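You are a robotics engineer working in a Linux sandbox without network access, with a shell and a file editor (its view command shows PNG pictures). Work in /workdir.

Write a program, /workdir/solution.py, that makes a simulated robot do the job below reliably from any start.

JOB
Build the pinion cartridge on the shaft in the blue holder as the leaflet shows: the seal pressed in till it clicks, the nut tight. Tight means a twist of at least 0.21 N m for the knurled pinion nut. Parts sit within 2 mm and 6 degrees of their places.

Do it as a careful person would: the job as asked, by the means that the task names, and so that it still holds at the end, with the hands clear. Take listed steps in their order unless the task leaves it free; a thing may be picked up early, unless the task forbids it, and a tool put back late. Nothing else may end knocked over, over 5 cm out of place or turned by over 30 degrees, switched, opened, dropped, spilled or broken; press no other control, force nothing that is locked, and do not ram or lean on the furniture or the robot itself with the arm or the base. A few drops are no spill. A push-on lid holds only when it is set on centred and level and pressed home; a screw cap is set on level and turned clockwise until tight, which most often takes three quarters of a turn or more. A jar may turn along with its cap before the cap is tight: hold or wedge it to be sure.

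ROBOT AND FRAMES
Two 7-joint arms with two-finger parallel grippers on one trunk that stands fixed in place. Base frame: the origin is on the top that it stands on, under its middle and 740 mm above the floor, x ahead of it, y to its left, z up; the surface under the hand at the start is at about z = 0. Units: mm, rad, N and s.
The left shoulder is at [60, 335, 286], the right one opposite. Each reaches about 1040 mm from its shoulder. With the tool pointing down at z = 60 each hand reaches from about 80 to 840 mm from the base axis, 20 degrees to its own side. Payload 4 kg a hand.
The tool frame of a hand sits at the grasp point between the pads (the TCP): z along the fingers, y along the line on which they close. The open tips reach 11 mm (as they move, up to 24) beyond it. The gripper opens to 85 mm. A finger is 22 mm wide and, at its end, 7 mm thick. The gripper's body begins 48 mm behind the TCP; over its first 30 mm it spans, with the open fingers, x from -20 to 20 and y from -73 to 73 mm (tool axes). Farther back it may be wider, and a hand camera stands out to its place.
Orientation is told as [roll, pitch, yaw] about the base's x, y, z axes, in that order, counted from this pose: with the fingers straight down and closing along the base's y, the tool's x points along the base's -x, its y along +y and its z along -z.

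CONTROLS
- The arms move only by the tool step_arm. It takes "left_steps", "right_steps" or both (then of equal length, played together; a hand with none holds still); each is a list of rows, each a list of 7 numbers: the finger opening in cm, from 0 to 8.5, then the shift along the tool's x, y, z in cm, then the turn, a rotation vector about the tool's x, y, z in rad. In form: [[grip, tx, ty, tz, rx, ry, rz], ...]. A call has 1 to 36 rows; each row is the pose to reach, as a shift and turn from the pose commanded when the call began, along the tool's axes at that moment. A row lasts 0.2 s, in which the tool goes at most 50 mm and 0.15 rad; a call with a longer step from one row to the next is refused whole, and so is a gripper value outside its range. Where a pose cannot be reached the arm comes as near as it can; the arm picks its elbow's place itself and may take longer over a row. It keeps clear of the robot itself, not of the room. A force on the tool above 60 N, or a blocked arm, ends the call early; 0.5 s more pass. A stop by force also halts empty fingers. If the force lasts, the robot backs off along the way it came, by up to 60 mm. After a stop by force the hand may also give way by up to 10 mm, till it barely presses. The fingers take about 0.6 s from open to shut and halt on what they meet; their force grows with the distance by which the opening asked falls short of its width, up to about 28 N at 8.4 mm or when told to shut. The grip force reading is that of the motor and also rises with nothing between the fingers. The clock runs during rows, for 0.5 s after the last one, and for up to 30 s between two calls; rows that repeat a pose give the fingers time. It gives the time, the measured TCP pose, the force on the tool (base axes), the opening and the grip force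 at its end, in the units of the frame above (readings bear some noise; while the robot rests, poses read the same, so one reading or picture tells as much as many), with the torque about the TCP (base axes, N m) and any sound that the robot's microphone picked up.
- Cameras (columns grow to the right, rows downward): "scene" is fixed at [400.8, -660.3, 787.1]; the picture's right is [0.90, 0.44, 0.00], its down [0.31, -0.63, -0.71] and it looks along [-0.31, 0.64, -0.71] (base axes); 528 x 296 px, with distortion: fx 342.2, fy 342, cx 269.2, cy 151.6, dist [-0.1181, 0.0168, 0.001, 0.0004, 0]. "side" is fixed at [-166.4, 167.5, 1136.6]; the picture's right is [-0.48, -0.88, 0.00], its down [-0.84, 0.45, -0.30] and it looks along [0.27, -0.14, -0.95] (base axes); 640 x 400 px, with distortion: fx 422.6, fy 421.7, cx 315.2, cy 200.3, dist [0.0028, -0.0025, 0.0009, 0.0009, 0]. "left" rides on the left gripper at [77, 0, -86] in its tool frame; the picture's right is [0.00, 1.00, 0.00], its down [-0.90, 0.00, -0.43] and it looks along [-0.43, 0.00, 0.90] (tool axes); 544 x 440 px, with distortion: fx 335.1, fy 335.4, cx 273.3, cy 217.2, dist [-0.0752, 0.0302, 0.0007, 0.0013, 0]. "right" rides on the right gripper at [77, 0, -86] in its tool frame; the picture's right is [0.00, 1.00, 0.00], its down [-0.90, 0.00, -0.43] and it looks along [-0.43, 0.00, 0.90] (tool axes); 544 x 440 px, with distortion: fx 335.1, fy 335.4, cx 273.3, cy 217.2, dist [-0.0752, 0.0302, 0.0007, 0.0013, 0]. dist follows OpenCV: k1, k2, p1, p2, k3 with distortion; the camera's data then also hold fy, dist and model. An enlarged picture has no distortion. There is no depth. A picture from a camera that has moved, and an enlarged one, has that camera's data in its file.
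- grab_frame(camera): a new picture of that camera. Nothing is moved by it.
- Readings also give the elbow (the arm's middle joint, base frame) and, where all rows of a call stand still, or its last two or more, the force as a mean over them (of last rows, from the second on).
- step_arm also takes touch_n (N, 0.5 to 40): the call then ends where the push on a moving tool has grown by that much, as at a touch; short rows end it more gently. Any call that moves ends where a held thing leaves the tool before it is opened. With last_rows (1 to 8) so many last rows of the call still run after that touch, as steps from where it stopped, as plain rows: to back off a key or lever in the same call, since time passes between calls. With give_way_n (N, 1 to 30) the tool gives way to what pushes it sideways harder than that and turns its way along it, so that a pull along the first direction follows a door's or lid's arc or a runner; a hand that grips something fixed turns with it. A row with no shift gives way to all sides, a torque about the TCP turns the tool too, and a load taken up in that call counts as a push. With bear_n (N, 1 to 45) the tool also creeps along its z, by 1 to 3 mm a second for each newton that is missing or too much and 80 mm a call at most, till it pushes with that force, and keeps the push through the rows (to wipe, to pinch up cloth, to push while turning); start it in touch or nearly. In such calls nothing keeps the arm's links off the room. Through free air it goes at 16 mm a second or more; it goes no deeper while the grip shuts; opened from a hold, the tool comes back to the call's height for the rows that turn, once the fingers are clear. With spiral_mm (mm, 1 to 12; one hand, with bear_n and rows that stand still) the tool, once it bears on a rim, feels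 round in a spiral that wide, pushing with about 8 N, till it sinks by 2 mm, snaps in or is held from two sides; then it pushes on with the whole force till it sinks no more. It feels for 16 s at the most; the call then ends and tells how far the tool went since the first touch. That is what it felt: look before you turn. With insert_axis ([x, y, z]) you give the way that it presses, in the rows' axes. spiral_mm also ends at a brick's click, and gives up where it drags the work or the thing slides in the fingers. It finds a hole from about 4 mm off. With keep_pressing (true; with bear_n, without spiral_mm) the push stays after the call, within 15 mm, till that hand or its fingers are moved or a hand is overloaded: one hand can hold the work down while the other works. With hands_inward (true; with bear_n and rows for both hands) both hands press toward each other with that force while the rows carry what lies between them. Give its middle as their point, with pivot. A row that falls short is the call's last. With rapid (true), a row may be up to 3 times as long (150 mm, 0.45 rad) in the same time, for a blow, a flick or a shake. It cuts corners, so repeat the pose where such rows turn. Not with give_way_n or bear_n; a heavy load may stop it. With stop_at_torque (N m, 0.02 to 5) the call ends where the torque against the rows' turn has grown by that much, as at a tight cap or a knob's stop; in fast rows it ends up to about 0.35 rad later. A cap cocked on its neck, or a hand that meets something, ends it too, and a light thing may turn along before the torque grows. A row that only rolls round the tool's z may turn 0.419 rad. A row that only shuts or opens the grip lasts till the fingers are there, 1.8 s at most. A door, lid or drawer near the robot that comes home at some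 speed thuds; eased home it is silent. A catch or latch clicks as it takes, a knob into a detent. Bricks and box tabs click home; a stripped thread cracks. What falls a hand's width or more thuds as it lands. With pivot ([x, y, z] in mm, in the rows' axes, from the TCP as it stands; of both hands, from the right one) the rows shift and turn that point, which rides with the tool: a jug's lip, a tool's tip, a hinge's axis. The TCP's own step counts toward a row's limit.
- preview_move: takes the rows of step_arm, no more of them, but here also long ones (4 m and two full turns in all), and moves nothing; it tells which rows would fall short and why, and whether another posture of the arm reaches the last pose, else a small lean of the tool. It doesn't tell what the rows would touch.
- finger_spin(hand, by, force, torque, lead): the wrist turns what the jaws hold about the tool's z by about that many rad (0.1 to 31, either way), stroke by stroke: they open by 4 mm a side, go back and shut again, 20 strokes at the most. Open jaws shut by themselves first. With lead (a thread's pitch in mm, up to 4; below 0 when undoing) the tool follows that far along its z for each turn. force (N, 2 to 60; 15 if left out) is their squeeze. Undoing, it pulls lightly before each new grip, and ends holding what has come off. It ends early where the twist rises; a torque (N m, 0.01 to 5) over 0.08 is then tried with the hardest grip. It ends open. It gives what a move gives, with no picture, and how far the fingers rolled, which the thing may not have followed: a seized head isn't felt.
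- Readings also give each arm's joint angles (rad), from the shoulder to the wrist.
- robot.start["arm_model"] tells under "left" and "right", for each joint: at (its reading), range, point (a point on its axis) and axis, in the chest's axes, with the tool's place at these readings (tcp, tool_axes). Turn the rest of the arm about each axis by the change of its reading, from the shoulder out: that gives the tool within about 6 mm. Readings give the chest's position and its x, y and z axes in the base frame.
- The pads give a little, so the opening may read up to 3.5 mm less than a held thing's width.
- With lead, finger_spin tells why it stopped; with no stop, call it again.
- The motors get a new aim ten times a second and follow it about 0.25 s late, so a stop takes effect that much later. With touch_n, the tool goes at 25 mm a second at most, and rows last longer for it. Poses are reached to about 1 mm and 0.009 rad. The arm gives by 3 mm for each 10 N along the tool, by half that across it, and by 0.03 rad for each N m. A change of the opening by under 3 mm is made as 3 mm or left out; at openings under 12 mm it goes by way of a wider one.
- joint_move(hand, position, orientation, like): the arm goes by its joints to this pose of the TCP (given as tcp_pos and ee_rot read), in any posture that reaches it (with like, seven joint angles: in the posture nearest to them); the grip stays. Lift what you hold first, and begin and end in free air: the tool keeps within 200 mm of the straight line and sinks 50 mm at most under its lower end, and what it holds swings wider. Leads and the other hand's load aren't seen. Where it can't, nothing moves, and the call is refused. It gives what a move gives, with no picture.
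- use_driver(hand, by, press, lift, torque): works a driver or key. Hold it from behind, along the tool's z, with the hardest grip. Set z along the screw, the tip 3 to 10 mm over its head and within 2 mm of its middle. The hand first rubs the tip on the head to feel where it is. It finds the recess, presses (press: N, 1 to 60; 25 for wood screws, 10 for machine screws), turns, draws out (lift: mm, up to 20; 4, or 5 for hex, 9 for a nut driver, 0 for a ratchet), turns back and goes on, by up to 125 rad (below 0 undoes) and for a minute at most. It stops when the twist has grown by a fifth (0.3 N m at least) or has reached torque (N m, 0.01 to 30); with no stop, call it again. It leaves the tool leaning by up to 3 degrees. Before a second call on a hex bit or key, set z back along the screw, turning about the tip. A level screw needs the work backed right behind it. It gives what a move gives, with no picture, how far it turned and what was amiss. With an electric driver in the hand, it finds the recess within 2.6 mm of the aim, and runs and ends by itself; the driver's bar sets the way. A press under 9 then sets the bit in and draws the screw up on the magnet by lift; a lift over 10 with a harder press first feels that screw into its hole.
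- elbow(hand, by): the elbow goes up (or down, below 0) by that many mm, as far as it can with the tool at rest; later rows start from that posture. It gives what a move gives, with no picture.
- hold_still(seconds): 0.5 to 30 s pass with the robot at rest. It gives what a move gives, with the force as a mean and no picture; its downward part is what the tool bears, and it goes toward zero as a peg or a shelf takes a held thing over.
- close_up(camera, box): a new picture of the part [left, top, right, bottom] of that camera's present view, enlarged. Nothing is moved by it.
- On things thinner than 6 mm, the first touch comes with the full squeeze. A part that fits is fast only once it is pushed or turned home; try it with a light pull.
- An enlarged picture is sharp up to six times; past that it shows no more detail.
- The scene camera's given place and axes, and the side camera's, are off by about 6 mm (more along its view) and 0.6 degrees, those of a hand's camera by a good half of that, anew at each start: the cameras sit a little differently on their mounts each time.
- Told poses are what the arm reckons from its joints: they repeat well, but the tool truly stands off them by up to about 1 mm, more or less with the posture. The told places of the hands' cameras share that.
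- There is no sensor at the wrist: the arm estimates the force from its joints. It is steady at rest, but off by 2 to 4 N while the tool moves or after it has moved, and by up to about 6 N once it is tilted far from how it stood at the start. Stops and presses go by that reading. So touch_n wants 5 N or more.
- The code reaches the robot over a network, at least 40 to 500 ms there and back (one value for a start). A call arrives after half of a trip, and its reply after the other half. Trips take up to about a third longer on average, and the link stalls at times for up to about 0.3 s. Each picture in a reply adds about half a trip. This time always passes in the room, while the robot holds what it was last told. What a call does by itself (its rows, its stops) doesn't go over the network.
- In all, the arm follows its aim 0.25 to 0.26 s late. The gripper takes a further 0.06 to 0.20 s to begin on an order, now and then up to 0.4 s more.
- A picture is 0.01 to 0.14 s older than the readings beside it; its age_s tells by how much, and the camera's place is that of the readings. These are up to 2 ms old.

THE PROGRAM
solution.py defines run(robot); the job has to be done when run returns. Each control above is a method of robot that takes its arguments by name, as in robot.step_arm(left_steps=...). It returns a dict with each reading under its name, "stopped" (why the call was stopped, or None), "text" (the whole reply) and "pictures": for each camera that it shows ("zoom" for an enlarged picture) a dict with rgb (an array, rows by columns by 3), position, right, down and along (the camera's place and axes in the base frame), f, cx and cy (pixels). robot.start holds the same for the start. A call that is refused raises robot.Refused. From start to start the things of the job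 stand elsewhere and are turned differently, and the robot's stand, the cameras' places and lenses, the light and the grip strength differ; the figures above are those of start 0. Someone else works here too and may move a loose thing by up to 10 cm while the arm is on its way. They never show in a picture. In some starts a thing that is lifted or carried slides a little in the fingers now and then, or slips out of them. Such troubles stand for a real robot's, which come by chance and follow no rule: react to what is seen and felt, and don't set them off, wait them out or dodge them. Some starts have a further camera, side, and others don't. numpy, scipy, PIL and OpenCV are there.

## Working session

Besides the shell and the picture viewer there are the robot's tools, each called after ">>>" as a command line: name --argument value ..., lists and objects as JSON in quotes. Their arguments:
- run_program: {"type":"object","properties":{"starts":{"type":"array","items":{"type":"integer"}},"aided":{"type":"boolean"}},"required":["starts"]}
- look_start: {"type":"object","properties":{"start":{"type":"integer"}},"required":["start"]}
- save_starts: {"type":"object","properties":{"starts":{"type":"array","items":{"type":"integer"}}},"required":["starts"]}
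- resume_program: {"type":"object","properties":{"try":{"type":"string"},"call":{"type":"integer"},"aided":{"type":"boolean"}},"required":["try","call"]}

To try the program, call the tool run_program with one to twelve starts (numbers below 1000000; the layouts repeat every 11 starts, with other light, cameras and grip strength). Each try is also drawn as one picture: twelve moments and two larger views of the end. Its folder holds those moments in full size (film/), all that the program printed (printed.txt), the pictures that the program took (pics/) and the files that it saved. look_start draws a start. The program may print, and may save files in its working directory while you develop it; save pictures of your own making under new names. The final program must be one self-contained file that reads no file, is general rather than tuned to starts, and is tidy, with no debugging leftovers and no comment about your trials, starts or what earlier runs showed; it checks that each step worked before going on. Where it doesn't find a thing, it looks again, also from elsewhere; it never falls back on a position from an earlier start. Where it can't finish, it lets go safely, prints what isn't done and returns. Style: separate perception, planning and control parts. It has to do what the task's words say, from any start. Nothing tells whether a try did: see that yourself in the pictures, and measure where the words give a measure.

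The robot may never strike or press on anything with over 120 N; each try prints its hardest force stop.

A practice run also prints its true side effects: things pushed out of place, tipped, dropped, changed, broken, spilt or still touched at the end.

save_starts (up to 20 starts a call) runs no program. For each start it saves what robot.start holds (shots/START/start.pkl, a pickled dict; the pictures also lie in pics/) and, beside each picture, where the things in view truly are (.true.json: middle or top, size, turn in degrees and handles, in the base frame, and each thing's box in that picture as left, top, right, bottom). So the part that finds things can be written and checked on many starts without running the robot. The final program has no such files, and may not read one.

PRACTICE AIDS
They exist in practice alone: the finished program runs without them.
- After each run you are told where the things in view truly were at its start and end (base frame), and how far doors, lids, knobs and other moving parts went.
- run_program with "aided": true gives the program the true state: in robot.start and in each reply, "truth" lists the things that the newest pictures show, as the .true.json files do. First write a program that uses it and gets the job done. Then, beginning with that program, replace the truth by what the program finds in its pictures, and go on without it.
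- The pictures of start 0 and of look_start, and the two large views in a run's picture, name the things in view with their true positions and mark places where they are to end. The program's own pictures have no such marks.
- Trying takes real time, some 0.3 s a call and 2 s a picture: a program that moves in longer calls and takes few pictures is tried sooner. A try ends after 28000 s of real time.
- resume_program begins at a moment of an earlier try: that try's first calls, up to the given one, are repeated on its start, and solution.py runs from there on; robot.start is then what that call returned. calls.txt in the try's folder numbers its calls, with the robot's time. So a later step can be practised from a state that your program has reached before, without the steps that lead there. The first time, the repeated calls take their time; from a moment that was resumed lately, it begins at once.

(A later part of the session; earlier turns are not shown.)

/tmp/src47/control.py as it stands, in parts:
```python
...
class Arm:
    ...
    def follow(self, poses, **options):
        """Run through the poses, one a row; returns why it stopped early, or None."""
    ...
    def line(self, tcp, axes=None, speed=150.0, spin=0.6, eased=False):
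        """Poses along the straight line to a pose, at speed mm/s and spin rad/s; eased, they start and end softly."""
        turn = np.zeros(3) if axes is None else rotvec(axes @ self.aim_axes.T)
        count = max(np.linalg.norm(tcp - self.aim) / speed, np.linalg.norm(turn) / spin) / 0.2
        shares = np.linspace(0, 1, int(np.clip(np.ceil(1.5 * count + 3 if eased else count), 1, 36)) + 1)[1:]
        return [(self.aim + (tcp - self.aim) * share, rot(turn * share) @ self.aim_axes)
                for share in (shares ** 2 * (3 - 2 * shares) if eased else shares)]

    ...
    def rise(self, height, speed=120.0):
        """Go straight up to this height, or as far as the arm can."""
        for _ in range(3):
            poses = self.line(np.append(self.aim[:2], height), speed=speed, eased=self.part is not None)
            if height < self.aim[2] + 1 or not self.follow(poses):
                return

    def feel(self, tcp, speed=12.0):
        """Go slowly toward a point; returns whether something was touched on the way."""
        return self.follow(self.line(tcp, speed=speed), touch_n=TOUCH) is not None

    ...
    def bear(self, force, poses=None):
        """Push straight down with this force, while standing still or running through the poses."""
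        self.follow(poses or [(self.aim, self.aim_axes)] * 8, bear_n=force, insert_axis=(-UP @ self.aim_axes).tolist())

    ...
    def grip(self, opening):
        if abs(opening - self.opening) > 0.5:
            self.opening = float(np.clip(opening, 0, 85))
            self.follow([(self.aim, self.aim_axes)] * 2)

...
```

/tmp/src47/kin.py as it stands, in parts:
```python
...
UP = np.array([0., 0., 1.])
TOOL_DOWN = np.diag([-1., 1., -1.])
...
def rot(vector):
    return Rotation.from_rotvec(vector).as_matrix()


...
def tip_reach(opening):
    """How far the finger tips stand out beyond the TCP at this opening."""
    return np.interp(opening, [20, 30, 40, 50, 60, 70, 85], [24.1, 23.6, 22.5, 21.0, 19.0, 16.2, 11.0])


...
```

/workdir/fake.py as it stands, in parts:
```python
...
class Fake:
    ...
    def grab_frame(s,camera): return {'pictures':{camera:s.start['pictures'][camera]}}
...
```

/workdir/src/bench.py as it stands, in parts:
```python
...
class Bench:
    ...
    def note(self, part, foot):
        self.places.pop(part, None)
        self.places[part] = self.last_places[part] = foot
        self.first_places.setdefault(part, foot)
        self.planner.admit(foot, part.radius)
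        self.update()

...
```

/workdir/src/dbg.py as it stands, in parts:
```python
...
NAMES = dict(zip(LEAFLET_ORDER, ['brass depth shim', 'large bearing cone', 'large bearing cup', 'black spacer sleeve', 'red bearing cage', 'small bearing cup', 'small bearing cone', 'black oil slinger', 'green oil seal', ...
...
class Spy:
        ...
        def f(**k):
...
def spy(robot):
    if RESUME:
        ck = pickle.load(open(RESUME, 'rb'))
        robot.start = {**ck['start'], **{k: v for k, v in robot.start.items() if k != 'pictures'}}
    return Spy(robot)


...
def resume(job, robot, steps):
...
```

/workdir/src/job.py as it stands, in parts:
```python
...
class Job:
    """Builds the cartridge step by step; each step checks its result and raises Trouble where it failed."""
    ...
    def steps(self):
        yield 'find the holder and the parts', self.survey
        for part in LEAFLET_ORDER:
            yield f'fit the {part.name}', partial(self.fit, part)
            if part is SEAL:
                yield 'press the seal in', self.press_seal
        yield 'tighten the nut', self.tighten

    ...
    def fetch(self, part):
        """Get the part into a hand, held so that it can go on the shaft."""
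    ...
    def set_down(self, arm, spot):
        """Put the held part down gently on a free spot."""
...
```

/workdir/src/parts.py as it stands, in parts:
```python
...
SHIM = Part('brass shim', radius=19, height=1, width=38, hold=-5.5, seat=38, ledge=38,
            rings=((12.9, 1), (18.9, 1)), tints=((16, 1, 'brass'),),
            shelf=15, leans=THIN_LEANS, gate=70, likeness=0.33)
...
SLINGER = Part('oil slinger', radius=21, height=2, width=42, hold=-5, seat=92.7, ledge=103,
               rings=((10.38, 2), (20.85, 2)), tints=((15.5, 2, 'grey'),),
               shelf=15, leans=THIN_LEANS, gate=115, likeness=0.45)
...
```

```bash
cd /workdir && cat lg.py; grep -v "^    truth" runs/053_start1003/log.txt | awk '/ 6[0-9] /{f=1} f' | head -150 | cut -c1-250
```

```text
import sys,re,glob
r,_,s=sys.argv[1].partition('_'); f=glob.glob('runs/%03d_start%s/log.txt'%(int(r),s or '*'))[0]; a=sys.argv[2] if len(sys.argv)>2 else ''; b=sys.argv[3] if len(sys.argv)>3 and sys.argv[3] else 'ZZZZ'; calls=len(sys.argv)>4
on=False
for l in open(f):
    if not on and re.search(a,l): on=True
    elif on and re.search(b,l): break
    if on and (calls or not l.startswith('  ')) and not re.search('hold_still|close_up|grab_frame',l):
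        l=re.sub(r'(\.\d\d\d)\d+',r'\1',l.rstrip()); l=re.sub(r'; the commanded pose.*?(\||$)','',l).replace('step_arm ','').replace(', ',',').replace('the force on the tool changed by as much as was asked','touch')
        print(l[:330])
   60 step_arm left  t 77.4 [173.5, -196.6, 194.7] [0.0, 0.518, -0.52] F [0.5, -0.1, 0.0] w 52.0 0.1 
   61 step_arm left  t 79.1 [173.4, -196.5, 195.3] [0.0, 0.52, -0.522] F [0.8, -0.1, 0.2] w 84.7 0.0 
   62 joint_move left  t 80.3 [207.3, -169.6, 279.1] [0.0, 0.429, -0.45] F [0.4, -1.5, 0.4] w 84.7 0.0 
   63 hold_still right {'seconds': 0.5} t 81.4 [407.9, -454.9, 320.7] [0.0, 0.005, 0.192] F [0.6, 1.2, -1.0] w 85.3 0.0 
   64 grab_frame {'camera': 'left'} search brass shim
survey left [176.48, -158.1, 394.08] None
   65 close_up {'camera': 'left', 'box': [186, 178, 295, 266]} scan brass shim
recognise [170.42, -192.16, 15.0] brass shim 0.0 0.829 [0.9800000190734863, 0.9800000190734863] -3.573
   66 step_arm left  t 84.6 [207.1, -169.7, 278.4] [0.002, 0.431, -0.45] F [0.1, -1.7, 0.5] w 59.8 0.0 
   67 joint_move left  t 86.3 [172.6, -194.0, 77.1] [0.0, 0.525, -0.525] F [-0.6, -1.9, 1.7] w 59.8 0.0 
   68 hold_still right {'seconds': 0.5} t 87.3 [407.8, -455.0, 320.7] [0.0, 0.005, 0.192] F [0.5, 1.1, -1.0] w 85.3 0.1 
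   69 close_up {'camera': 'left', 'box': [189, 208, 365, 350]} examine brass shim
recognise [170.91, -193.3, 0.0] brass shim 0.0 0.837 [0.949999988079071, 0.9700000286102295] -0.639
examined 0.0 None [170.6, -194.19, -0.64] 0.837
   70 step_arm left  t 94.0 [172.8, -194.0, 77.4] [-0.002, 0.523, -0.525] F [-0.8, -2.0, 1.0] w 26.9 0.0 
   71 joint_move left  t 95.3 [175.6, -195.6, 67.7] [0.004, 0.524, -0.258] F [0.8, -1.3, -0.2] w 26.9 0.0 
   72 hold_still right {'seconds': 0.5} t 96.4 [407.9, -455.0, 320.7] [0.0, 0.005, 0.192] F [0.5, 1.2, -1.1] w 85.3 0.1 
   73 close_up {'camera': 'left', 'box': [198, 211, 356, 340]} sight_loose brass shim
loose [170.7, -194.35, -0.31] 0.885 [0.949999988079071, 0.8199999928474426]
   74 step_arm left  t 97.5 [175.1, -196.0, 33.0] [0.004, 0.524, -0.26] F [2.2, -1.8, 2.5] w 26.9 0.1 
   75 step_arm left {'touch_n': 6.0} t 99.2 [175.5, -196.0, 27.6] [0.004, 0.524, -0.26] F [1.7, -2.1, 2.6] w 26.9 0.1 stopped in row 5 (left hand): the force on the tool changed by as much as was asked; the commanded pose now lies on the row's line, 
   76 step_arm left {'bear_n': 8, 'insert_axis': [-0.49999999999999906, 3.759643341630774e-16, 0.8660254037844387]} t 102.8 [193.0, -156.6, 26.0] [-0.014, 0.524, -0.27] F [-3.1, -4.7, 8.6] w 27.2 0.4 
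   77 step_arm left  t 104.2 [194.7, -150.1, 61.6] [-0.002, 0.522, -0.264] F [2.3, -1.4, -1.9] w 26.9 0.0 
TROUBLE fit the left hand did not get to its aim: None 
   78 step_arm left  t 105.9 [194.9, -149.8, 195.1] [-0.002, 0.522, -0.264] F [0.1, -0.7, -0.9] w 26.9 0.0 
   79 step_arm left  t 107.6 [194.9, -149.8, 195.4] [-0.002, 0.522, -0.264] F [0.0, -0.8, -0.9] w 59.8 0.1 
   80 joint_move left  t 109.1 [172.6, -195.6, 77.4] [0.002, 0.524, -0.522] F [-1.2, 1.5, 0.1] w 59.8 0.0 
   81 hold_still right {'seconds': 0.5} t 110.1 [407.8, -455.0, 320.7] [0.0, 0.005, 0.192] F [0.5, 1.1, -1.1] w 85.3 0.2 
   82 close_up {'camera': 'left', 'box': [189, 207, 365, 349]} examine brass shim
recognise [170.67, -194.35, -0.0] brass shim 0.0 0.843 [0.9700000286102295, 0.9700000286102295] -1.093
examined 0.0 None [181.27, -175.74, -1.09] 0.843
   83 step_arm left  t 116.9 [172.6, -195.5, 78.1] [0.002, 0.524, -0.522] F [-1.0, 0.9, 0.2] w 26.9 0.0 
   84 joint_move left  t 117.8 [185.6, -178.1, 67.6] [0.0, 0.524, -0.524] F [1.7, -1.8, 1.9] w 26.9 0.1 
   85 hold_still right {'seconds': 0.5} t 118.9 [407.9, -455.0, 320.6] [0.0, 0.005, 0.192] F [0.5, 1.1, -1.1] w 85.3 0.0 
   86 close_up {'camera': 'left', 'box': [197, 211, 356, 340]} sight_loose brass shim
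loose [181.6, -175.94, -0.55] 0.883 [0.9599999785423279, 0.8100000023841858]
   87 step_arm left  t 120.1 [185.8, -178.1, 33.7] [0.002, 0.523, -0.524] F [-0.8, -1.9, 1.9] w 26.9 0.0 
   88 step_arm left {'touch_n': 6.0} t 121.8 [186.3, -178.7, 27.5] [0.002, 0.523, -0.524] F [-0.3, -2.1, 2.6] w 26.9 0.1 stopped in row 5 (left hand): the force on the tool changed by as much as was asked; the commanded pose now lies on the row's lin
   89 step_arm left {'bear_n': 8, 'insert_axis': [-0.4999999999999992, 6.383008095085501e-17, 0.8660254037844382]} t 124.2 [191.3, -161.5, 26.0] [-0.01, 0.518, -0.53] F [0.8, -6.9, 7.8] w 27.5 1.1 
   90 step_arm left  t 125.5 [192.4, -153.2, 62.4] [0.002, 0.522, -0.522] F [0.2, -1.0, -0.7] w 26.9 0.0 
TROUBLE fit the left hand did not get to its aim: None 
   91 step_arm left  t 127.3 [192.2, -153.1, 195.1] [0.002, 0.522, -0.524] F [2.3, 0.1, -2.0] w 26.9 0.1 
   92 step_arm left  t 128.9 [192.0, -153.2, 194.8] [0.002, 0.523, -0.523] F [2.4, 0.1, -1.7] w 59.8 0.1 
   93 joint_move left  t 130.3 [183.4, -177.3, 77.2] [0.002, 0.524, -0.785] F [0.9, -1.7, 0.6] w 59.8 0.1 
   94 hold_still right {'seconds': 0.5} t 131.3 [407.8, -455.1, 320.7] [0.0, 0.005, 0.192] F [0.4, 1.1, -1.1] w 85.3 0.0 
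   95 close_up {'camera': 'left', 'box': [189, 207, 365, 349]} examine brass shim
recognise [181.55, -175.93, -0.0] brass shim 0.0 0.835 [0.9599999785423279, 0.9700000286102295] -1.145
examined 0.0 None [182.3, -170.54, -1.14] 0.835
   96 step_arm left  t 137.7 [183.2, -177.2, 77.7] [0.0, 0.522, -0.784] F [0.7, -1.6, 0.2] w 26.9 0.1 
   97 joint_move left  t 139.3 [187.0, -172.2, 67.5] [0.004, 0.522, -0.258] F [-0.5, -1.2, -0.1] w 26.9 0.0 
   98 hold_still right {'seconds': 0.5} t 140.3 [407.9, -455.0, 320.7] [0.0, 0.005, 0.192] F [0.4, 1.1, -1.0] w 85.3 0.1 
   99 close_up {'camera': 'left', 'box': [198, 211, 357, 340]} sight_loose brass shim
loose [182.49, -170.41, -0.77] 0.884 [0.9599999785423279, 0.800000011920929]
   100 step_arm left  t 141.5 [187.4, -171.6, 33.0] [0.003, 0.523, -0.26] F [-0.8, -1.3, -0.1] w 26.9 0.0 
   101 step_arm left {'touch_n': 6.0} t 143.2 [187.6, -171.7, 27.5] [0.003, 0.522, -0.26] F [-0.3, -1.1, 0.5] w 26.9 0.0 stopped in row 5 (left hand): the force on the tool changed by as much as was asked; the commanded pose now lies on the row's lin
   102 step_arm left {'bear_n': 8, 'insert_axis': [-0.4999999999999994, 2.0068235695681423e-16, 0.8660254037844385]} t 145.2 [191.7, -159.5, 26.3] [-0.009, 0.522, -0.267] F [-0.6, -5.7, 7.3] w 27.2 0.8 
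   103 step_arm left  t 146.5 [193.4, -154.4, 62.6] [0.004, 0.522, -0.26] F [1.5, -0.5, -1.1] w 26.9 0.1 
   104 hold_still right {'seconds': 0.5} t 147.6 [407.9, -455.0, 320.7] [0.0, 0.005, 0.192] F [0.4, 1.0, -1.1] w 85.3 0.1 
   105 close_up {'camera': 'left', 'box': [186, 209, 349, 341]} sight_loose brass shim
loose [185.41, -162.79, -0.93] 0.669 [0.6100000143051147, 0.7200000286102295]
SLID left -0.262 [186.82, -157.51, 0.0] [185.34, -162.73, 0.0]
   106 joint_move left  t 149.6 [189.6, -165.0, 66.3] [0.0, 0.524, -0.522] F [-0.5, -1.2, -0.5] w 26.9 0.1 
   107 hold_still right {'seconds': 0.5} t 150.6 [407.9, -455.0, 320.7] [0.0, 0.005, 0.192] F [0.4, 1.0, -1.1] w 85.3 0.0 
   108 close_up {'camera': 'left', 'box': [197, 210, 357, 339]} sight_loose brass shim
loose [185.47, -162.88, -0.93] 0.88 [0.9599999785423279, 0.800000011920929]
   109 step_arm left  t 151.8 [189.5, -164.8, 32.7] [0.001, 0.524, -0.52] F [0.9, -4.2, 2.0] w 26.9 0.1 
   110 step_arm left {'touch_n': 6.0} t 153.4 [189.5, -165.2, 27.3] [0.0, 0.524, -0.52] F [0.1, -1.9, 3.0] w 26.9 0.3 stopped in row 5 (left hand): the force on the tool changed by as much as was asked; the commanded pose now lies on the row's line, 
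   111 step_arm left {'bear_n': 8, 'insert_axis': [-0.4999999999999994, -1.895596416036453e-16, 0.8660254037844383]} t 156.8 [205.5, -132.2, 25.8] [-0.014, 0.519, -0.527] F [-1.0, -5.3, 7.8] w 27.5 1.7 
   112 step_arm left  t 158.2 [207.8, -125.1, 62.7] [0.0, 0.522, -0.52] F [-1.1, -0.5, -2.2] w 26.9 0.0 
   113 hold_still right {'seconds': 0.5} t 159.2 [407.9, -455.0, 320.7] [0.0, 0.005, 0.192] F [0.5, 1.0, -1.1] w 85.3 0.1 
   114 close_up {'camera': 'left', 'box': [180, 213, 343, 345]} sight_loose brass shim
loose [197.19, -118.85, -2.08] 0.128 [0.10000000149011612, 0.15000000596046448]
TROUBLE fit it is no longer where it was 
   115 step_arm left  t 161.2 [208.1, -124.7, 195.9] [0.0, 0.52, -0.52] F [0.5, -1.6, -0.4] w 26.9 0.1 
   116 step_arm left  t 162.9 [207.8, -124.6, 195.3] [0.0, 0.523, -0.52] F [0.3, -2.4, -0.3] w 84.7 0.0 
   117 joint_move left  t 164.3 [227.2, -133.6, 294.2] [-0.002, 0.267, -0.769] F [0.5, 0.0, -1.1] w 84.7 0.1 
   118 hold_still right {'seconds': 0.5} t 165.4 [407.8, -455.0, 320.7] [0.0, 0.005, 0.192] F [0.4, 1.0, -1.1] w 85.3 0.0 
   119 grab_frame {'camera': 'left'} search brass shim
survey left [188.93, -100.58, 402.4] None
   120 close_up {'camera': 'left', 'box': [190, 146, 297, 233]} scan brass shim
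recognise [191.22, -147.12, 15.0] brass shim 0.0 0.824 [0.9700000286102295, 0.9800000190734863] -3.574
   121 step_arm left  t 168.5 [227.5, -133.9, 293.6] [0.0, 0.269, -0.768] F [0.5, -0.1, -0.9] w 59.8 0.1 
   122 joint_move left  t 171.8 [194.6, -147.8, 78.3] [-0.002, 0.527, 0.524] F [-1.1, 1.2, -1.5] w 59.8 0.0 
   123 hold_still right {'seconds': 0.5} t 172.9 [407.8, -455.0, 320.7] [0.0, 0.005, 0.192] F [0.4, 1.0, -0.9] w 85.3 0.0 
   124 close_up {'camera': 'left', 'box': [190, 207, 366, 349]} examine brass shim
recognise [192.28, -149.12, 0.0] brass shim 0.0 0.849 [0.9800000190734863, 0.9800000190734863] -1.136
examined 0.0 None [191.69, -149.2, -1.14] 0.849
   125 step_arm left  t 179.1 [194.4, -148.0, 78.3] [-0.004, 0.525, 0.52] F [-1.2, 1.3, -1.7] w 26.9 0.1 
   126 joint_move left  t 181.6 [196.2, -151.4, 67.3] [-0.002, 0.527, -0.529] F [0.4, -1.7, -0.3] w 26.9 0.0 
   127 hold_still right {'seconds': 0.5} t 182.6 [407.8, -455.0, 320.7] [0.0, 0.005, 0.192] F [0.4, 1.0, -1.0] w 85.3 0.1 
   128 close_up {'camera': 'left', 'box': [197, 212, 356, 340]} sight_loose brass shim
loose [191.77, -149.54, -0.81] 0.885 [0.9599999785423279, 0.8100000023841858]
   129 step_arm left  t 183.8 [196.0, -152.5, 33.1] [-0.002, 0.527, -0.527] F [0.1, 1.1, 1.0] w 26.9 0.0 
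   130 step_arm left {'touch_n': 6.0} t 185.5 [195.8, -152.6, 27.3] [0.0, 0.527, -0.527] F [0.0, -0.9, 2.2] w 26.9 0.0 stopped in row 5 (left hand): the force on the tool changed by as much as was asked; the commanded pose now lies on the row's line,
   131 step_arm left {'bear_n': 8, 'insert_axis': [-0.49999999999999967, 3.684699898716217e-18, 0.8660254037844386]} t 188.7 [205.6, -118.7, 25.9] [-0.014, 0.522, -0.534] F [-3.1, -4.4, 7.7] w 27.5 1.9 
   132 step_arm left  t 190.0 [206.0, -111.7, 63.9] [-0.002, 0.525, -0.527] F [0.9, -1.5, -1.0] w 26.9 0.0 
   133 hold_still right {'seconds': 0.5} t 191.1 [407.9, -455.0, 320.7] [0.0, 0.005, 0.192] F [0.5, 0.8, -1.0] w 85.3 0.1 
   134 close_up {'camera': 'left', 'box': [182, 216, 344, 348]} sight_loose brass shim
loose [202.87, -103.48, -0.96] 0.162 [0.17000000178813934, 0.15000000596046448]
TROUBLE fit it is no longer where it was 
   135 step_arm left  t 193.0 [205.7, -111.1, 195.0] [-0.002, 0.522, -0.526] F [2.5, -0.3, -0.1] w 26.9 0.0 
   136 step_arm left  t 194.8 [205.7, -110.8, 194.2] [-0.002, 0.523, -0.525] F [2.2, -0.3, 0.1] w 85.3 0.1 
   137 joint_move left  t 196.4 [270.0, -145.9, 280.6] [0.0, 0.337, -0.597] F [1.4, -0.5, -1.6] w 85.3 0.1 
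   138 hold_still right {'seconds': 0.5} t 197.5 [407.8, -455.0, 320.7] [0.0, 0.005, 0.192] F [0.4, 0.8, -1.1] w 85.3 0.0 
   139 grab_frame {'camera': 'left'} search brass shim
survey left [232.44, -123.75, 392.31] None
   140 close_up {'camera': 'left', 'box': [191, 113, 302, 203]} scan brass shim
recognise [196.61, -132.27, 15.0] brass shim 0.0 0.827 [0.9700000286102295, 0.9800000190734863] -3.542
   141 step_arm left  t 200.9 [269.9, -145.8, 280.3] [0.0, 0.337, -0.597] F [1.3, -0.5, -1.3] w 60.5 0.0 
   142 joint_move left  t 203.8 [139.3, -239.3, 203.5] [-0.396, 0.636, -0.049] F [1.5, -2.0, -0.5] w 60.5 0.1 
   143 joint_move left  t 206.7 [196.4, -130.3, 78.2] [0.002, 0.527, 1.312] F [0.3, -0.6, 0.1] w 60.5 0.1 
   144 hold_still right {'seconds': 0.5} t 207.8 [407.9, -455.0, 320.7] [0.0, 0.005, 0.192] F [0.6, 0.8, -1.0] w 85.3 0.1 
   145 close_up {'camera': 'left', 'box': [189, 208, 365, 350]} examine brass shim
recognise [195.64, -132.73, 0.0] brass shim 0.0 0.84 [0.9700000286102295, 0.9700000286102295] -1.211
examined 0.0 None [194.69, -133.11, -1.21] 0.84
   146 step_arm left  t 213.5 [196.1, -130.5, 77.9] [0.002, 0.527, 1.311] F [0.5, -0.6, 0.2] w 27.2 0.0 
   147 joint_move left  t 217.4 [200.0, -132.7, 66.9] [-0.004, 0.527, -0.001] F [1.4, -1.4, 0.5] w 27.2 0.0 
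   148 hold_still right {'seconds': 0.5} t 218.5 [407.9, -455.0, 320.7] [0.0, 0.005, 0.192] F [0.5, 0.9, -1.0] w 85.3 0.0 
   149 close_up {'camera': 'left', 'box': [198, 211, 357, 340]} sight_loose brass shim
loose [195.27, -133.59, -0.76] 0.89 [0.9599999785423279, 0.8199999928474426]
   150 step_arm left  t 219.6 [200.1, -133.2, 32.5] [-0.004, 0.527, -0.001] F [2.0, -1.8, 1.5] w 27.2 0.1 
   151 step_arm left {'touch_n': 6.0} t 221.3 [200.7, -133.3, 27.3] [-0.004, 0.527, -0.001] F [2.7, -1.7, 1.6] w 27.2 0.4 stopped in row 5 (left hand): the force on the tool changed by as much as was asked; the commanded pose now lies on the row's li
   152 step_arm left {'bear_n': 8, 'insert_axis': [-0.4999999999999992, -1.4133485179725246e-17, 0.8660254037844386]} t 224.7 [218.8, -102.8, 26.0] [-0.009, 0.527, -0.009] F [-2.0, -6.0, 8.4] w 27.5 0.2 
   153 step_arm left  t 226.1 [223.3, -95.9, 61.3] [0.0, 0.521, 0.0] F [1.5, -2.3, -1.5] w 27.2 0.0 
TROUBLE fit the left hand did not get to its aim: None 
   154 step_arm left  t 227.8 [223.7, -95.7, 195.2] [0.0, 0.52, -0.002] F [1.0, 0.2, -1.2] w 27.2 0.1 
   155 step_arm left  t 229.5 [223.7, -95.7, 194.6] [0.002, 0.521, -0.002] F [0.7, 0.5, -1.5] w 60.5 0.0 
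   156 joint_move left  t 232.4 [196.7, -131.9, 78.0] [0.0, 0.522, 0.783] F [0.1, 1.0, -1.0] w 60.5 0.0 
   157 hold_still right {'seconds': 0.5} t 233.4 [407.9, -455.0, 320.7] [0.0, 0.005, 0.192] F [0.4, 0.8, -1.2] w 85.3 0.0 
   158 close_up {'camera': 'left', 'box': [189, 207, 365, 349]} examine brass shim
recognise [195.21, -133.6, 0.0] brass shim 0.0 0.797 [0.8899999856948853, 0.9599999785423279] -1.061
examined 0.0 None [209.23, -118.23, -1.06] 0.797
   159 step_arm left  t 238.9 [196.8, -131.9, 77.9] [0.0, 0.522, 0.783] F [0.1, 1.0, -0.9] w 27.2 0.0 
   160 joint_move left  t 242.8 [211.6, -122.4, 67.3] [0.002, 0.525, -1.046] F [0.4, -1.1, -0.5] w 27.2 0.1 
   161 hold_still right {'seconds': 0.5} t 243.9 [407.8, -455.0, 320.7] [0.0, 0.005, 0.192] F [0.4, 0.8, -1.0] w 85.3 0.1 
   162 close_up {'camera': 'left', 'box': [197, 211, 356, 340]} sight_loose brass shim
loose [209.0, -119.16, -0.73] 0.88 [0.9399999976158142, 0.8199999928474426]
   163 step_arm left  t 245.0 [211.2, -123.2, 32.7] [0.002, 0.527, -1.046] F [-0.7, 0.2, 3.2] w 27.2 0.1 
   164 step_arm left {'touch_n': 6.0} t 246.7 [211.1, -123.3, 27.4] [0.002, 0.525, -1.046] F [-0.7, 0.0, 4.3] w 27.2 0.1 stopped in row 5 (left hand): the force on the tool changed by as much as was asked; the commanded pose now lies on the row's lin
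   165 step_arm left {'bear_n': 8, 'insert_axis': [-0.4999999999999992, -2.2993817041252508e-17, 0.8660254037844384]} t 249.3 [229.8, -108.9, 25.9] [-0.007, 0.52, -1.052] F [-6.3, -4.1, 8.1] w 27.5 1.5 
   166 step_arm left  t 250.6 [235.3, -103.0, 63.1] [0.002, 0.523, -1.046] F [-0.8, -1.2, -0.1] w 27.2 0.1 
   167 hold_still right {'seconds': 0.5} t 251.7 [407.9, -455.0, 320.7] [0.0, 0.005, 0.192] F [0.4, 0.8, -1.1] w 85.3 0.1 
   168 close_up {'camera': 'left', 'box': [182, 214, 345, 346]} sight_loose brass shim
loose [215.88, -113.7, -0.56] 0.554 [0.36000001430511475, 0.75]
SLID left -1.047 [227.02, -103.91, 0.0] [215.9, -113.61, 0.0]
   169 joint_move left  t 253.8 [219.8, -117.6, 67.2] [0.005, 0.522, -0.786] F [0.9, -0.4, 0.9] w 27.2 0.1 
   170 hold_still right {'seconds': 0.5} t 254.9 [407.8, -455.0, 320.7] [0.0, 0.005, 0.192] F [0.5, 0.8, -1.2] w 85.3 0.0 
   171 close_up {'camera': 'left', 'box': [198, 212, 357, 340]} sight_loose brass shim
loose [216.09, -113.61, -0.31] 0.895 [0.949999988079071, 0.8399999737739563]
   172 step_arm left  t 256.0 [219.6, -117.5, 33.0] [0.005, 0.525, -0.787] F [-1.3, -0.6, 1.2] w 27.2 0.0 
```

```bash
cd /workdir && grep -v "^    truth" runs/053_start1003/log.txt | awk '/ 237 /{f=1} f' | grep -E "SLID|EDGE|TROUBLE|pick|bear_n" | cut -c1-200 | head -60; grep -v "^    truth" runs/053_start1003/log.txt | awk '/^pick/{c++} c>=3' | head -30 | cut -c1-220
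```

```text
   253 step_arm left {'bear_n': 8, 'insert_axis': [-0.4999999999999992, -2.663746310577487e-16, 0.8660254037844387]} t 390.9 [228.2, -93.2, 26.9] [0.0, 0.52, -2.36] F [-3.3, 0.9, 7.6] w 27.5 0.4 
SLID left -2.356 [227.02, -90.51, 0.0] [221.83, -89.12, 0.0]
   262 step_arm left {'bear_n': 8, 'insert_axis': [-0.4999999999999991, -1.9012394955910015e-17, 0.8660254037844386]} t 403.2 [270.6, -94.1, 26.4] [-0.001, 0.522, -2.358] F [-3.4, -0.3, 8.1] w 27.5 0.
TROUBLE fetch it is no longer where it was 
   283 step_arm left {'bear_n': 8, 'insert_axis': [-0.4999999999999994, 2.311484380036569e-16, 0.8660254037844385]} t 433.8 [280.1, -93.7, 26.6] [-0.005, 0.524, -2.621] F [-2.9, 2.8, 7.6] w 26.9 0.1 
SLID left -2.618 [280.62, -90.51, 0.0] [275.0, -87.63, -0.0]
   292 step_arm left {'bear_n': 8, 'insert_axis': [-0.4999999999999993, -1.3874746193050704e-16, 0.8660254037844385]} t 446.5 [324.0, -95.0, 26.0] [-0.003, 0.522, -2.356] F [-3.5, 1.4, 7.6] w 26.9 0.7
TROUBLE fetch it is no longer where it was 
EDGE 360.053 left [358.2, -85.1, 20.3]
   317 step_arm left {'bear_n': 8, 'insert_axis': [-0.4999999999999996, 1.9817550666618878e-16, 0.8660254037844387]} t 488.7 [340.9, -85.3, 27.3] [0.002, 0.524, -3.142] F [-2.4, 3.0, 6.6] w 27.5 0.8 h
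SLID left 3.142 [346.53, -85.09, 0.0] [337.77, -84.8, 0.0]
   326 step_arm left {'bear_n': 8, 'insert_axis': [-0.49999999999999944, -9.735428863083662e-17, 0.8660254037844387]} t 498.6 [353.8, -85.6, 27.5] [0.002, 0.524, -3.142] F [-3.2, 0.6, 7.3] w 27.2 0.0 
SLID left 3.142 [358.65, -85.09, 0.0] [352.93, -85.18, 0.0]
   335 step_arm left {'bear_n': 8, 'insert_axis': [-0.4999999999999994, 2.798227065179253e-16, 0.8660254037844387]} t 507.6 [353.1, -86.1, 27.2] [0.003, 0.524, -3.142] F [-4.7, 0.5, 7.0] w 27.2 0.3 
SLID left 3.142 [358.65, -85.09, 0.0] [357.81, -85.71, -0.0]
pick left 3.142 0.663 0.823 [1.31, 0.74, 0.0, 1.92, 1.2, 0.69, -2.36]
TROUBLE fetch the oil slinger slipped out of the fingers 
EDGE 360.14 left [358.2, -81.3, 20.3]
   371 step_arm left {'bear_n': 8, 'insert_axis': [-0.4999999999999994, 2.4873708873982512e-17, 0.8660254037844384]} t 560.3 [353.9, -81.1, 27.3] [0.002, 0.523, -3.142] F [-2.5, 0.2, 8.1] w 27.2 0.1 
SLID left 3.142 [358.74, -81.55, 0.0] [351.39, -81.6, 0.0]
   380 step_arm left {'bear_n': 8, 'insert_axis': [-0.49999999999999956, -1.6184096820444828e-16, 0.8660254037844385]} t 569.3 [352.1, -82.7, 27.2] [0.004, 0.524, 3.14] F [-4.0, 2.4, 7.4] w 27.5 0.6 
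SLID left 3.142 [358.74, -81.55, 0.0] [356.37, -82.18, 0.0]
   389 step_arm left {'bear_n': 8, 'insert_axis': [-0.49999999999999956, -2.5552958843435196e-16, 0.8660254037844385]} t 578.0 [353.4, -82.4, 27.5] [0.004, 0.523, -3.141] F [-2.3, 2.2, 8.6] w 27.2 0.4
SLID left 3.142 [358.74, -81.55, 0.0] [357.62, -82.5, 0.0]
pick left 3.142 0.663 1.289 [1.31, 0.74, 0.0, 1.93, 1.21, 0.69, -2.37]
TROUBLE fetch the fingers closed to 24 mm, which is not its width 
TROUBLE fetch it was not found 
TROUBLE fetch it was not found 
TROUBLE fetch it was not found 
TROUBLE fetch it was not found 
pick left 3.142 0.663 0.823 [1.31, 0.74, 0.0, 1.92, 1.2, 0.69, -2.36]
   341 hold_still right {'seconds': 0.5} t 514.1 [310.0, -419.4, 464.0] [0.0, -0.005, 0.305] F [0.9, 0.7, -0.2] w 85.3 0.1 
   342 close_up {'camera': 'left', 'box': [196, 236, 361, 369]} sight_loose oil slinger
loose [357.6, -85.42, 0.74] 0.83 [0.6899999976158142, 0.9700000286102295]
   343 step_arm left  t 515.3 [358.8, -85.3, 43.4] [0.002, 0.663, 3.14] F [0.6, 2.8, 3.1] w 56.4 0.1 
   344 step_arm left {'touch_n': 6.0} t 517.4 [360.0, -85.3, 18.2] [0.002, 0.663, 3.14] F [-0.4, 0.4, 4.9] w 56.4 0.1 stopped in row 6 (left hand): the force on the tool changed by as much as was asked; the commanded pos
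   345 hold_still right {'seconds': 0.5} t 518.5 [310.0, -419.4, 464.0] [0.0, -0.005, 0.305] F [0.8, 0.8, -0.3] w 85.3 0.1 
   346 close_up {'camera': 'left', 'box': [189, 237, 371, 385]} sight_loose oil slinger
loose [357.87, -85.38, 0.41] 0.827 [0.6700000166893005, 0.9800000190734863]
   347 step_arm left  t 520.3 [358.6, -86.2, 19.7] [0.001, 0.662, 3.14] F [0.0, 0.2, 6.7] w 41.1 44.9 
   348 step_arm left  t 522.1 [358.7, -85.3, 33.2] [0.001, 0.662, 3.142] F [-1.7, 2.9, 3.1] w 24.1 0.0 stopped in row 8 (left hand): the held thing left the tool; the commanded pose is now the measured one
TROUBLE fetch the oil slinger slipped out of the fingers 
   349 step_arm left  t 523.4 [358.8, -85.3, 33.0] [0.001, 0.662, 3.142] F [-2.1, 2.5, 3.2] w 56.1 0.1 
   350 step_arm left  t 525.4 [358.3, -85.0, 195.0] [0.003, 0.659, 3.142] F [0.2, 2.6, 1.1] w 56.1 0.0 
   351 step_arm left  t 527.1 [358.3, -85.2, 194.6] [0.002, 0.661, 3.142] F [0.3, 2.5, 1.2] w 85.3 0.1 
   352 joint_move left  t 529.5 [217.1, -25.3, 289.4] [0.005, 0.417, -2.689] F [-1.6, -0.8, 3.5] w 85.3 0.0 
   353 hold_still right {'seconds': 0.5} t 530.6 [310.0, -419.4, 464.0] [0.0, -0.005, 0.305] F [0.9, 0.8, -0.3] w 85.3 0.2 
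   354 grab_frame {'camera': 'left'} search oil slinger
survey left [246.83, -7.54, 404.31] None
   355 close_up {'camera': 'left', 'box': [304, 134, 411, 220]} scan oil slinger
recognise [321.01, -79.53, 15.0] oil slinger 0.0 0.774 [0.7699999809265137, 0.9800000190734863] 2.323
   356 step_arm left  t 533.9 [217.4, -25.4, 289.1] [0.004, 0.417, -2.689] F [-1.2, -0.9, 3.3] w 60.5 0.0 
   357 joint_move left  t 535.9 [320.9, -83.3, 78.1] [-0.002, 0.525, -2.621] F [-0.9, 1.3, 2.4] w 60.5 0.1 
   358 hold_still right {'seconds': 0.5} t 537.0 [310.1, -419.4, 464.0] [0.0, -0.005, 0.305] F [0.9, 0.8, -0.3] w 85.3 0.0 
   359 close_up {'camera': 'left', 'box': [185, 203, 369, 352]} examine oil slinger
recognise [323.17, -82.39, 0.0] oil slinger 0.0 0.846 [0.949999988079071, 0.9800000190734863] 0.201
examined 0.0 None [323.0, -81.54, 0.2] 0.846
   360 step_arm left  t 538.8 [320.9, -83.6, 78.8] [0.0, 0.525, -2.621] F [-1.0, 1.4, 2.7] w 56.4 0.1 
   361 joint_move left  t 541.5 [411.4, -81.0, 74.3] [0.0, 0.665, -3.142] F [1.3, 1.8, 4.0] w 56.4 0.0 
   362 step_arm left {'touch_n': 6.0} t 544.6 [411.5, -81.7, 18.9] [0.0, 0.665, -3.14] F [-0.7, 0.1, 5.4] w 56.4 0.1 
```

```bash
cd /workdir && cat src/exp19.py; cat runs/050_start1003/printed.txt | head -30; cat runs/052_start1003/printed.txt | head -30
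```

```text
from job import *
_hold_offset = hold_offset
EXTRA = [0.0]


def hold_offset(axes, leans, part):
    return _hold_offset(axes, leans, part) + EXTRA[0] * unit(axes[..., 0] * [1, 1, 0])


def run(robot):
    robot = spy(robot)
    job = Job(robot)
    resume(job, robot, list(job.steps()))
    part, bench = LARGE_CONE, job.bench
    home = bench.places[part].copy()
    for extra in (0, 1, 2, 3, 4, 5, 6, -1, 1, 2, 3, 4):
        EXTRA[0] = extra
        try:
            job.scout.search([part])
            arm, _ = job.pick(part, job.tactics.carry(part, bench.places[part], job.scout.mounts))
            w = arm.width
            for d in ((30, 0, 30), (0, 40, 0), (0, 0, 0)):
                arm.follow(arm.line(arm.aim + d, speed=240))
                arm.follow(arm.line(arm.aim - d, speed=240))
            view, held, tip = job.sight_held(arm, part)
            foot = arm.tcp - hold_offset(arm.axes, arm.lean, part)
            print('extra', extra, 'w', w, arm.width, 'shift', round((held.foot - foot) @ unit(arm.axes[:, 0] * [1, 1, 0]), 2), 'z', round((held.foot - foot)[2], 2), 'tilt', np.degrees(held.tilt).round(1), round(held.match, 2))
            job.set_down(arm, home)
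        except Trouble as t:
            print('extra', extra, t)
            job.empty_hands()
brass shim seen [ 299.3 -120.    -0. ] touch True 0.3 [-0.1  0.9  3.7]
slid [0.  0.1 0.3] [-0.4  0.4  4.5] None
now [ 335.4 -119.9    0. ] [336.0, -120.0, 1.0] 0
brass shim seen [ 335.3 -119.9    0. ] touch True 0.4 [1.6 0.9 2.8]
slid [-0.3  0.   0.3] [-2.9  0.6  8.5] None
now [ 351.5 -119.6    0. ] [352.0, -119.0, 1.0] 0
the fingers closed to 16 mm, which is not its width
oil slinger seen [300.4 -90.3  -0. ] touch True 0.6 [1.1 0.8 5.8]
slid [-0.2 -0.6  0.4] [-3.2  0.2  9. ] None
now [343.1 -90.    0. ] [343.0, -90.0, 2.0] 3
oil slinger seen [343. -90.   0.] touch True 0.9 [-1.2  0.9  5.3]
slid [-1.  -0.5  0.3] [-3.1  1.2  7.2] None
now [354.6 -90.7  -0. ] [355.0, -90.0, 2.0] 3
the fingers closed to 22 mm, which is not its width
  left [19.1 -1.3  0. ]  left [ 3.6 -1.7  0. ]  left [ 1.1 -0.8  0. ]  left [-0.1 -1.   0. ] now [ 354.1 -129.     0. ] [354.0, -129.0, 1.0] 0
  left [ 4.  -0.4  0. ]  left [ 1.4 -0.2  0. ]  left [ 0.4 -0.3  0. ] now [ 358.2 -129.6    0. ] [358.0, -130.0, 1.0] 0
brass shim d 1.8 lean 30 False [-0.2  0.1 -0.5] w 36.7 36.7 [358.0, -130.0, 29.0] 1
  left [21.  -0.4  0. ]  left [ 3.4 -0.2  0. ]  left [1.1 0.3 0. ]  left [0.3 0.1 0. ] now [ 353.8 -130.     0. ] [354.0, -130.0, 1.0] 0
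  left [ 4.7 -0.1  0. ]  left [1.5 0.4 0. ]  left [0.1 0.4 0. ] now [ 358.5 -130.1    0. ] [359.0, -130.0, 1.0] 0
brass shim d 1.5 lean 2 False [-0.3  0.3 -1.8] w 36.7 36.7 [359.0, -130.0, 30.0] 1
  left [20.4 -0.4  0. ]  left [ 5.  -0.2  0. ]  left [ 1.1 -0.5  0. ]  left [ 0.1 -0.5  0. ] now [ 353.8 -129.4    0. ] [354.0, -129.0, 1.0] 0
  left [ 4.5 -0.8  0. ]  left [ 1.4 -0.6  0. ]  left [-0.1 -0.4  0. ] now [ 358.4 -129.5    0. ] [359.0, -129.0, 1.0] 0
brass shim d 1.6 lean 45 True [ 1.   0.4 -1.3] w 36.7 36.7 [362.0, -129.0, 30.0] 1
  left [17.7 -0.3  0. ]  left [4.  0.5 0. ]  left [1.  0.6 0. ]  left [-0.2  0.3  0. ] now [ 353.9 -130.4    0. ] [354.0, -130.0, 1.0] 0
  left [2.9 0.4 0. ]  left [1.3 0.1 0. ]  left [0.3 0.2 0. ] now [ 356.8 -130.     0. ] [357.0, -130.0, 1.0] 0
brass shim d 3.2 lean 2 False [-0.3 -0.3 -1. ] w 36.4 36.4 [357.0, -130.0, 30.0] 0
  left [22.6  0.1  0. ]  left [ 6.7 -0.4  0. ]  left [ 2.4 -0.4  0. ]  left [ 0.8 -0.6  0. ] now [ 354.6 -129.5    0. ] [355.0, -129.0, 1.0] 0
  left [ 2.4 -0.2  0. ]  left [1.7 0.1 0. ]  left [0.1 0.1 0. ] now [ 357. -130.    0.] [357.0, -130.0, 1.0] 0
brass shim d 3.0 lean 45 False [-0.2  0.2 -0.4] w 36.4 36.4 [359.0, -130.0, 29.0] 0
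  left [18.8  0.1  0. ]  left [ 5.8 -0.4  0. ]  left [ 1.2 -0.4  0. ]  left [-0.  -0.1  0. ] now [353.9 -69.6   0. ] [354.0, -70.0, 1.0] 0
  left [ 4.7 -0.1  0. ]  left [ 1.5 -0.2  0. ]  left [ 0.3 -0.3  0. ] now [358.3 -69.8   0. ] [358.0, -70.0, 1.0] 0
oil slinger d 1.7 lean 30 False [ 0.3  0.4 -1.2] w 40.8 40.8 [358.0, -70.0, 29.0] 0
  left [20.7 -0.5  0. ]  left [ 5.2 -0.1  0. ]  left [ 1.8 -0.1  0. ]  left [-0.  -0.4  0. ] now [353.9 -70.1   0. ] [354.0, -70.0, 1.0] 0
  left [4.2 0.1 0. ]  left [1.7 0.2 0. ]  left [1.3 0.5 0. ]  left [-0.6  0.4  0. ] now [358.7 -70.2   0. ] [359.0, -70.0, 1.0] 0
oil slinger d 1.3 lean 2 False [-0.5 -0.3 -1.8] w 40.5 40.5 [359.0, -70.0, 30.0] 1
  left [20.   0.5  0. ]  left [6.  0.9 0. ]  left [1.2 1.  0. ]  left [0.2 1.  0. ] now [354.  -70.9   0. ] [354.0, -71.0, 1.0] 0
  left [4.2 1.  0. ]  left [2.9 1.3 0. ]  left [1.9 1.2 0. ]  left [0.8 1.4 0. ] now [357.5 -71.6   0. ] [358.0, -72.0, 1.0] 0
  left [0.5 1.7 0. ]  left [0.4 1.7 0. ] now [358.1 -71.8   0. ] [358.0, -72.0, 1.0] 0
oil slinger d 1.9 lean 45 True [ 0.7 -0.1 -0.7] w 40.5 40.5 [360.0, -72.0, 30.0] 0
  left [18.6  2.1  0. ]  left [10.   2.4  0. ]  left [2.6 2.9 0. ]it is no longer where it was
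```

```bash
cd /workdir && cat > src/exp22.py <<'EOF'
from job import *


def run(robot):
    robot = spy(robot)
    job = Job(robot)
    resume(job, robot, list(job.steps()))
    b, pl, T = job.bench, job.planner, robot.truth
    pl.strip[1] = 450
    for part, home in ((SHIM, (305., -120, 0)), (SLINGER, (305., -50, 0))):
        home = np.array(home)
        arm, _ = job.fetch(part)
        job.set_down(arm, home + 8 * UP)
        arm.grip(27)

        def truth():
            robot.grab_frame(camera=arm.hand)
            return np.array([*T[NAMES[part]]['centre'][:2], 0.])
        foot = truth()
        for lean, speed, force, opening in ((30, 30, 8, 27), (30, 120, 8, 27), (30, 30, 4, 27), (30, 30, 16, 27), (0, 30, 8, 27), (0, 120, 8, 27), (0, 30, 4, 27)):
            out = []
            arm.grip(opening if part is SHIM else opening - 2)
            axes = rot(np.pi * UP) @ TOOL_DOWN @ rot([0, np.radians(lean), 0])
            for way in ((-1, 0), (1, 0), (0, -1), (0, 1)):
                way = np.array([*way, 0.])
                back = home - foot
                length = np.clip(30 + back @ way, 15, 45)
                tcp = foot + part.height * UP + (11 * axes[:, 0] if lean else 0) - tip_reach(arm.opening) * axes[:, 2]
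                arm.follow(arm.line(tcp + 30 * UP, axes))
                arm.follow(arm.line(tcp + 5 * UP))
                arm.feel(tcp - 5 * UP)
                start = arm.tcp
                arm.bear(force, [(arm.aim, arm.aim_axes)] * 2 + arm.line(arm.aim + length * way, speed=speed, eased=True))
                went = (arm.tcp - start) @ way
                arm.rise(arm.aim[2] + 30)
                now = truth()
                out.append('%2.0f/%4.1f/%2.0f(%2.0f)' % (length, went, (now - foot) @ way, np.cross(now - foot, way)[2]))
                foot = now
            print(part.name[:5], 'lean', lean, 'v', speed, 'F', force, ' back, fwd, side, side:', *out, foot)
            if foot[0] > 345 or np.linalg.norm(foot - home) > 50:
                break
        b.note(part, foot)
        arm.rise(195)
EOF
python3 build.py dbg /workdir/runs/048_start1003/ck_13.pk exp22
```

```text
(no output)
```

>>> resume_program --try "048_start1003" --call 23 --aided true

```text
start 1003: the program ran to its end; ended at 507 s after 399 calls; force stops 0; side effects: none; picture: runs/054_start1003/film.png
truly, at the start (base frame, mm): brass depth shim middle [223.0, -292.0, 16.0], turned 81.0 degrees; large bearing cone middle [250.0, -22.0, 8.0], turned 69.0 degrees; large bearing cup middle [138.0, -144.0, 7.0], turned 74.0 degrees; black spacer sleeve middle [52.0, -219.0, 11.0], turned 116.0 degrees; red bearing cage middle [-5.0, -131.0, 30.0], turned 99.0 degrees; small bearing cup middle [113.0, 74.0, 6.0], turned 93.0 degrees; small bearing cone middle [163.0, 234.0, 8.0], turned 112.0 degrees; black oil slinger middle [233.0, -230.0, 16.0], turned 81.0 degrees; splined drive flange middle [-16.0, 129.0, 13.0], turned 100.0 degrees; pinion washer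 middle [241.0, -173.0, 17.0], turned 81.0 degrees; green oil seal middle [222.0, 143.0, 6.0], turned 98.0 degrees; knurled pinion nut middle [315.0, 121.0, 8.0], turned 66.0 degrees; pinion shaft middle [120.0, -20.0, 70.0], turned 90.0 degrees; shim board middle [233.0, -230.0, 8.0], turned 81.0 degrees
truly, at the end (base frame, mm): brass depth shim middle [321.0, -101.0, 1.0], turned 68.0 degrees; large bearing cone middle [234.0, -17.0, 8.0], turned 63.0 degrees; large bearing cup middle [138.0, -144.0, 7.0], turned 74.0 degrees; black spacer sleeve middle [52.0, -219.0, 11.0], turned 116.0 degrees; red bearing cage middle [-5.0, -131.0, 30.0], turned 99.0 degrees; small bearing cup middle [113.0, 74.0, 6.0], turned 93.0 degrees; small bearing cone middle [163.0, 234.0, 8.0], turned 112.0 degrees; black oil slinger middle [298.0, -33.0, 1.0], turned 30.0 degrees; splined drive flange middle [-16.0, 129.0, 13.0], turned 100.0 degrees; pinion washer middle [241.0, -173.0, 17.0], turned 81.0 degrees; green oil seal middle [222.0, 143.0, 6.0], turned 98.0 degrees; knurled pinion nut middle [315.0, 121.0, 8.0], turned 66.0 degrees; pinion shaft middle [120.0, -20.0, 70.0], turned 90.0 degrees; shim board middle [233.0, -230.0, 8.0], turned 81.0 degrees
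brass lean 30 v 30 F 8  back, fwd, side, side: 31/29.9/25( 0) 45/44.4/36( 0) 30/28.3/13(-1) 43/42.2/16( 0) [ 318. -117.    0.]
brass lean 30 v 120 F 8  back, fwd, side, side: 43/42.8/33( 1) 45/44.0/36( 0) 34/32.4/19(-1) 45/44.6/17( 1) [ 323. -118.    0.]
brass lean 30 v 30 F 4  back, fwd, side, side: 45/44.9/12( 1) 24/23.7/13( 0) 33/32.5/ 6( 0) 33/33.2/ 6( 1) [ 325. -117.    0.]
brass lean 30 v 30 F 16  back, fwd, side, side: 45/40.9/35( 0) 45/43.2/38( 2) 31/27.3/ 4(-1) 33/28.0/ 8( 0) [ 329. -115.    0.]
brass lean 0 v 30 F 8  back, fwd, side, side: 45/42.1/32(-1) 38/37.2/26( 1) 33/32.1/25(-1) 45/42.2/31( 0) [ 324. -111.    0.]
brass lean 0 v 120 F 8  back, fwd, side, side: 45/43.5/32( 0) 43/41.2/31( 0) 39/38.6/25(-1) 45/45.0/31( 0) [ 324. -105.    0.]
brass lean 0 v 30 F 4  back, fwd, side, side: 45/45.4/31(-1) 42/41.8/27( 2) 42/41.4/19(-1) 37/37.6/26( 0) [ 321. -101.    0.]
oil s lean 30 v 30 F 8  back, fwd, side, side: 31/28.7/12(-2) 41/ 4.3/ 0( 0) 29/ 2.7/ 2(-1) 33/31.1/17( 3) [298. -36.   0.]
oil s lean 30 v 120 F 8  back, fwd, side, side: 23/23.5/ 0( 0) 37/ 3.2/ 0( 0) 44/ 3.2/ 0(-0) 16/16.1/ 0( 0) [298. -36.   0.]
oil s lean 30 v 30 F 4  back, fwd, side, side: 23/22.7/ 0( 0) 37/ 3.7/ 0( 0) 44/ 2.9/ 0(-0) 16/15.8/ 0( 0) [298. -36.   0.]
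oil s lean 30 v 30 F 16  back, fwd, side, side: 23/22.8/ 0( 0) 37/ 5.1/ 0( 0) 44/ 3.0/ 0(-0) 16/14.0/ 3( 0) [298. -33.   0.]
oil s lean 0 v 30 F 8  back, fwd, side, side: 23/22.0/ 0( 0) 37/ 3.3/ 0( 0) 45/ 2.5/ 0(-0) 15/14.0/ 0( 0) [298. -33.   0.]
oil s lean 0 v 120 F 8  back, fwd, side, side: 23/22.6/ 0( 0) 37/ 2.1/ 0( 0) 45/ 3.0/ 0(-0) 15/14.9/ 0( 0) [298. -33.   0.]
oil s lean 0 v 30 F 4  back, fwd, side, side: 23/22.5/ 0( 0) 37/ 2.1/ 0( 0) 45/ 3.2/ 0(-0) 15/15.0/ 0( 0) [298. -33.   0.]
```

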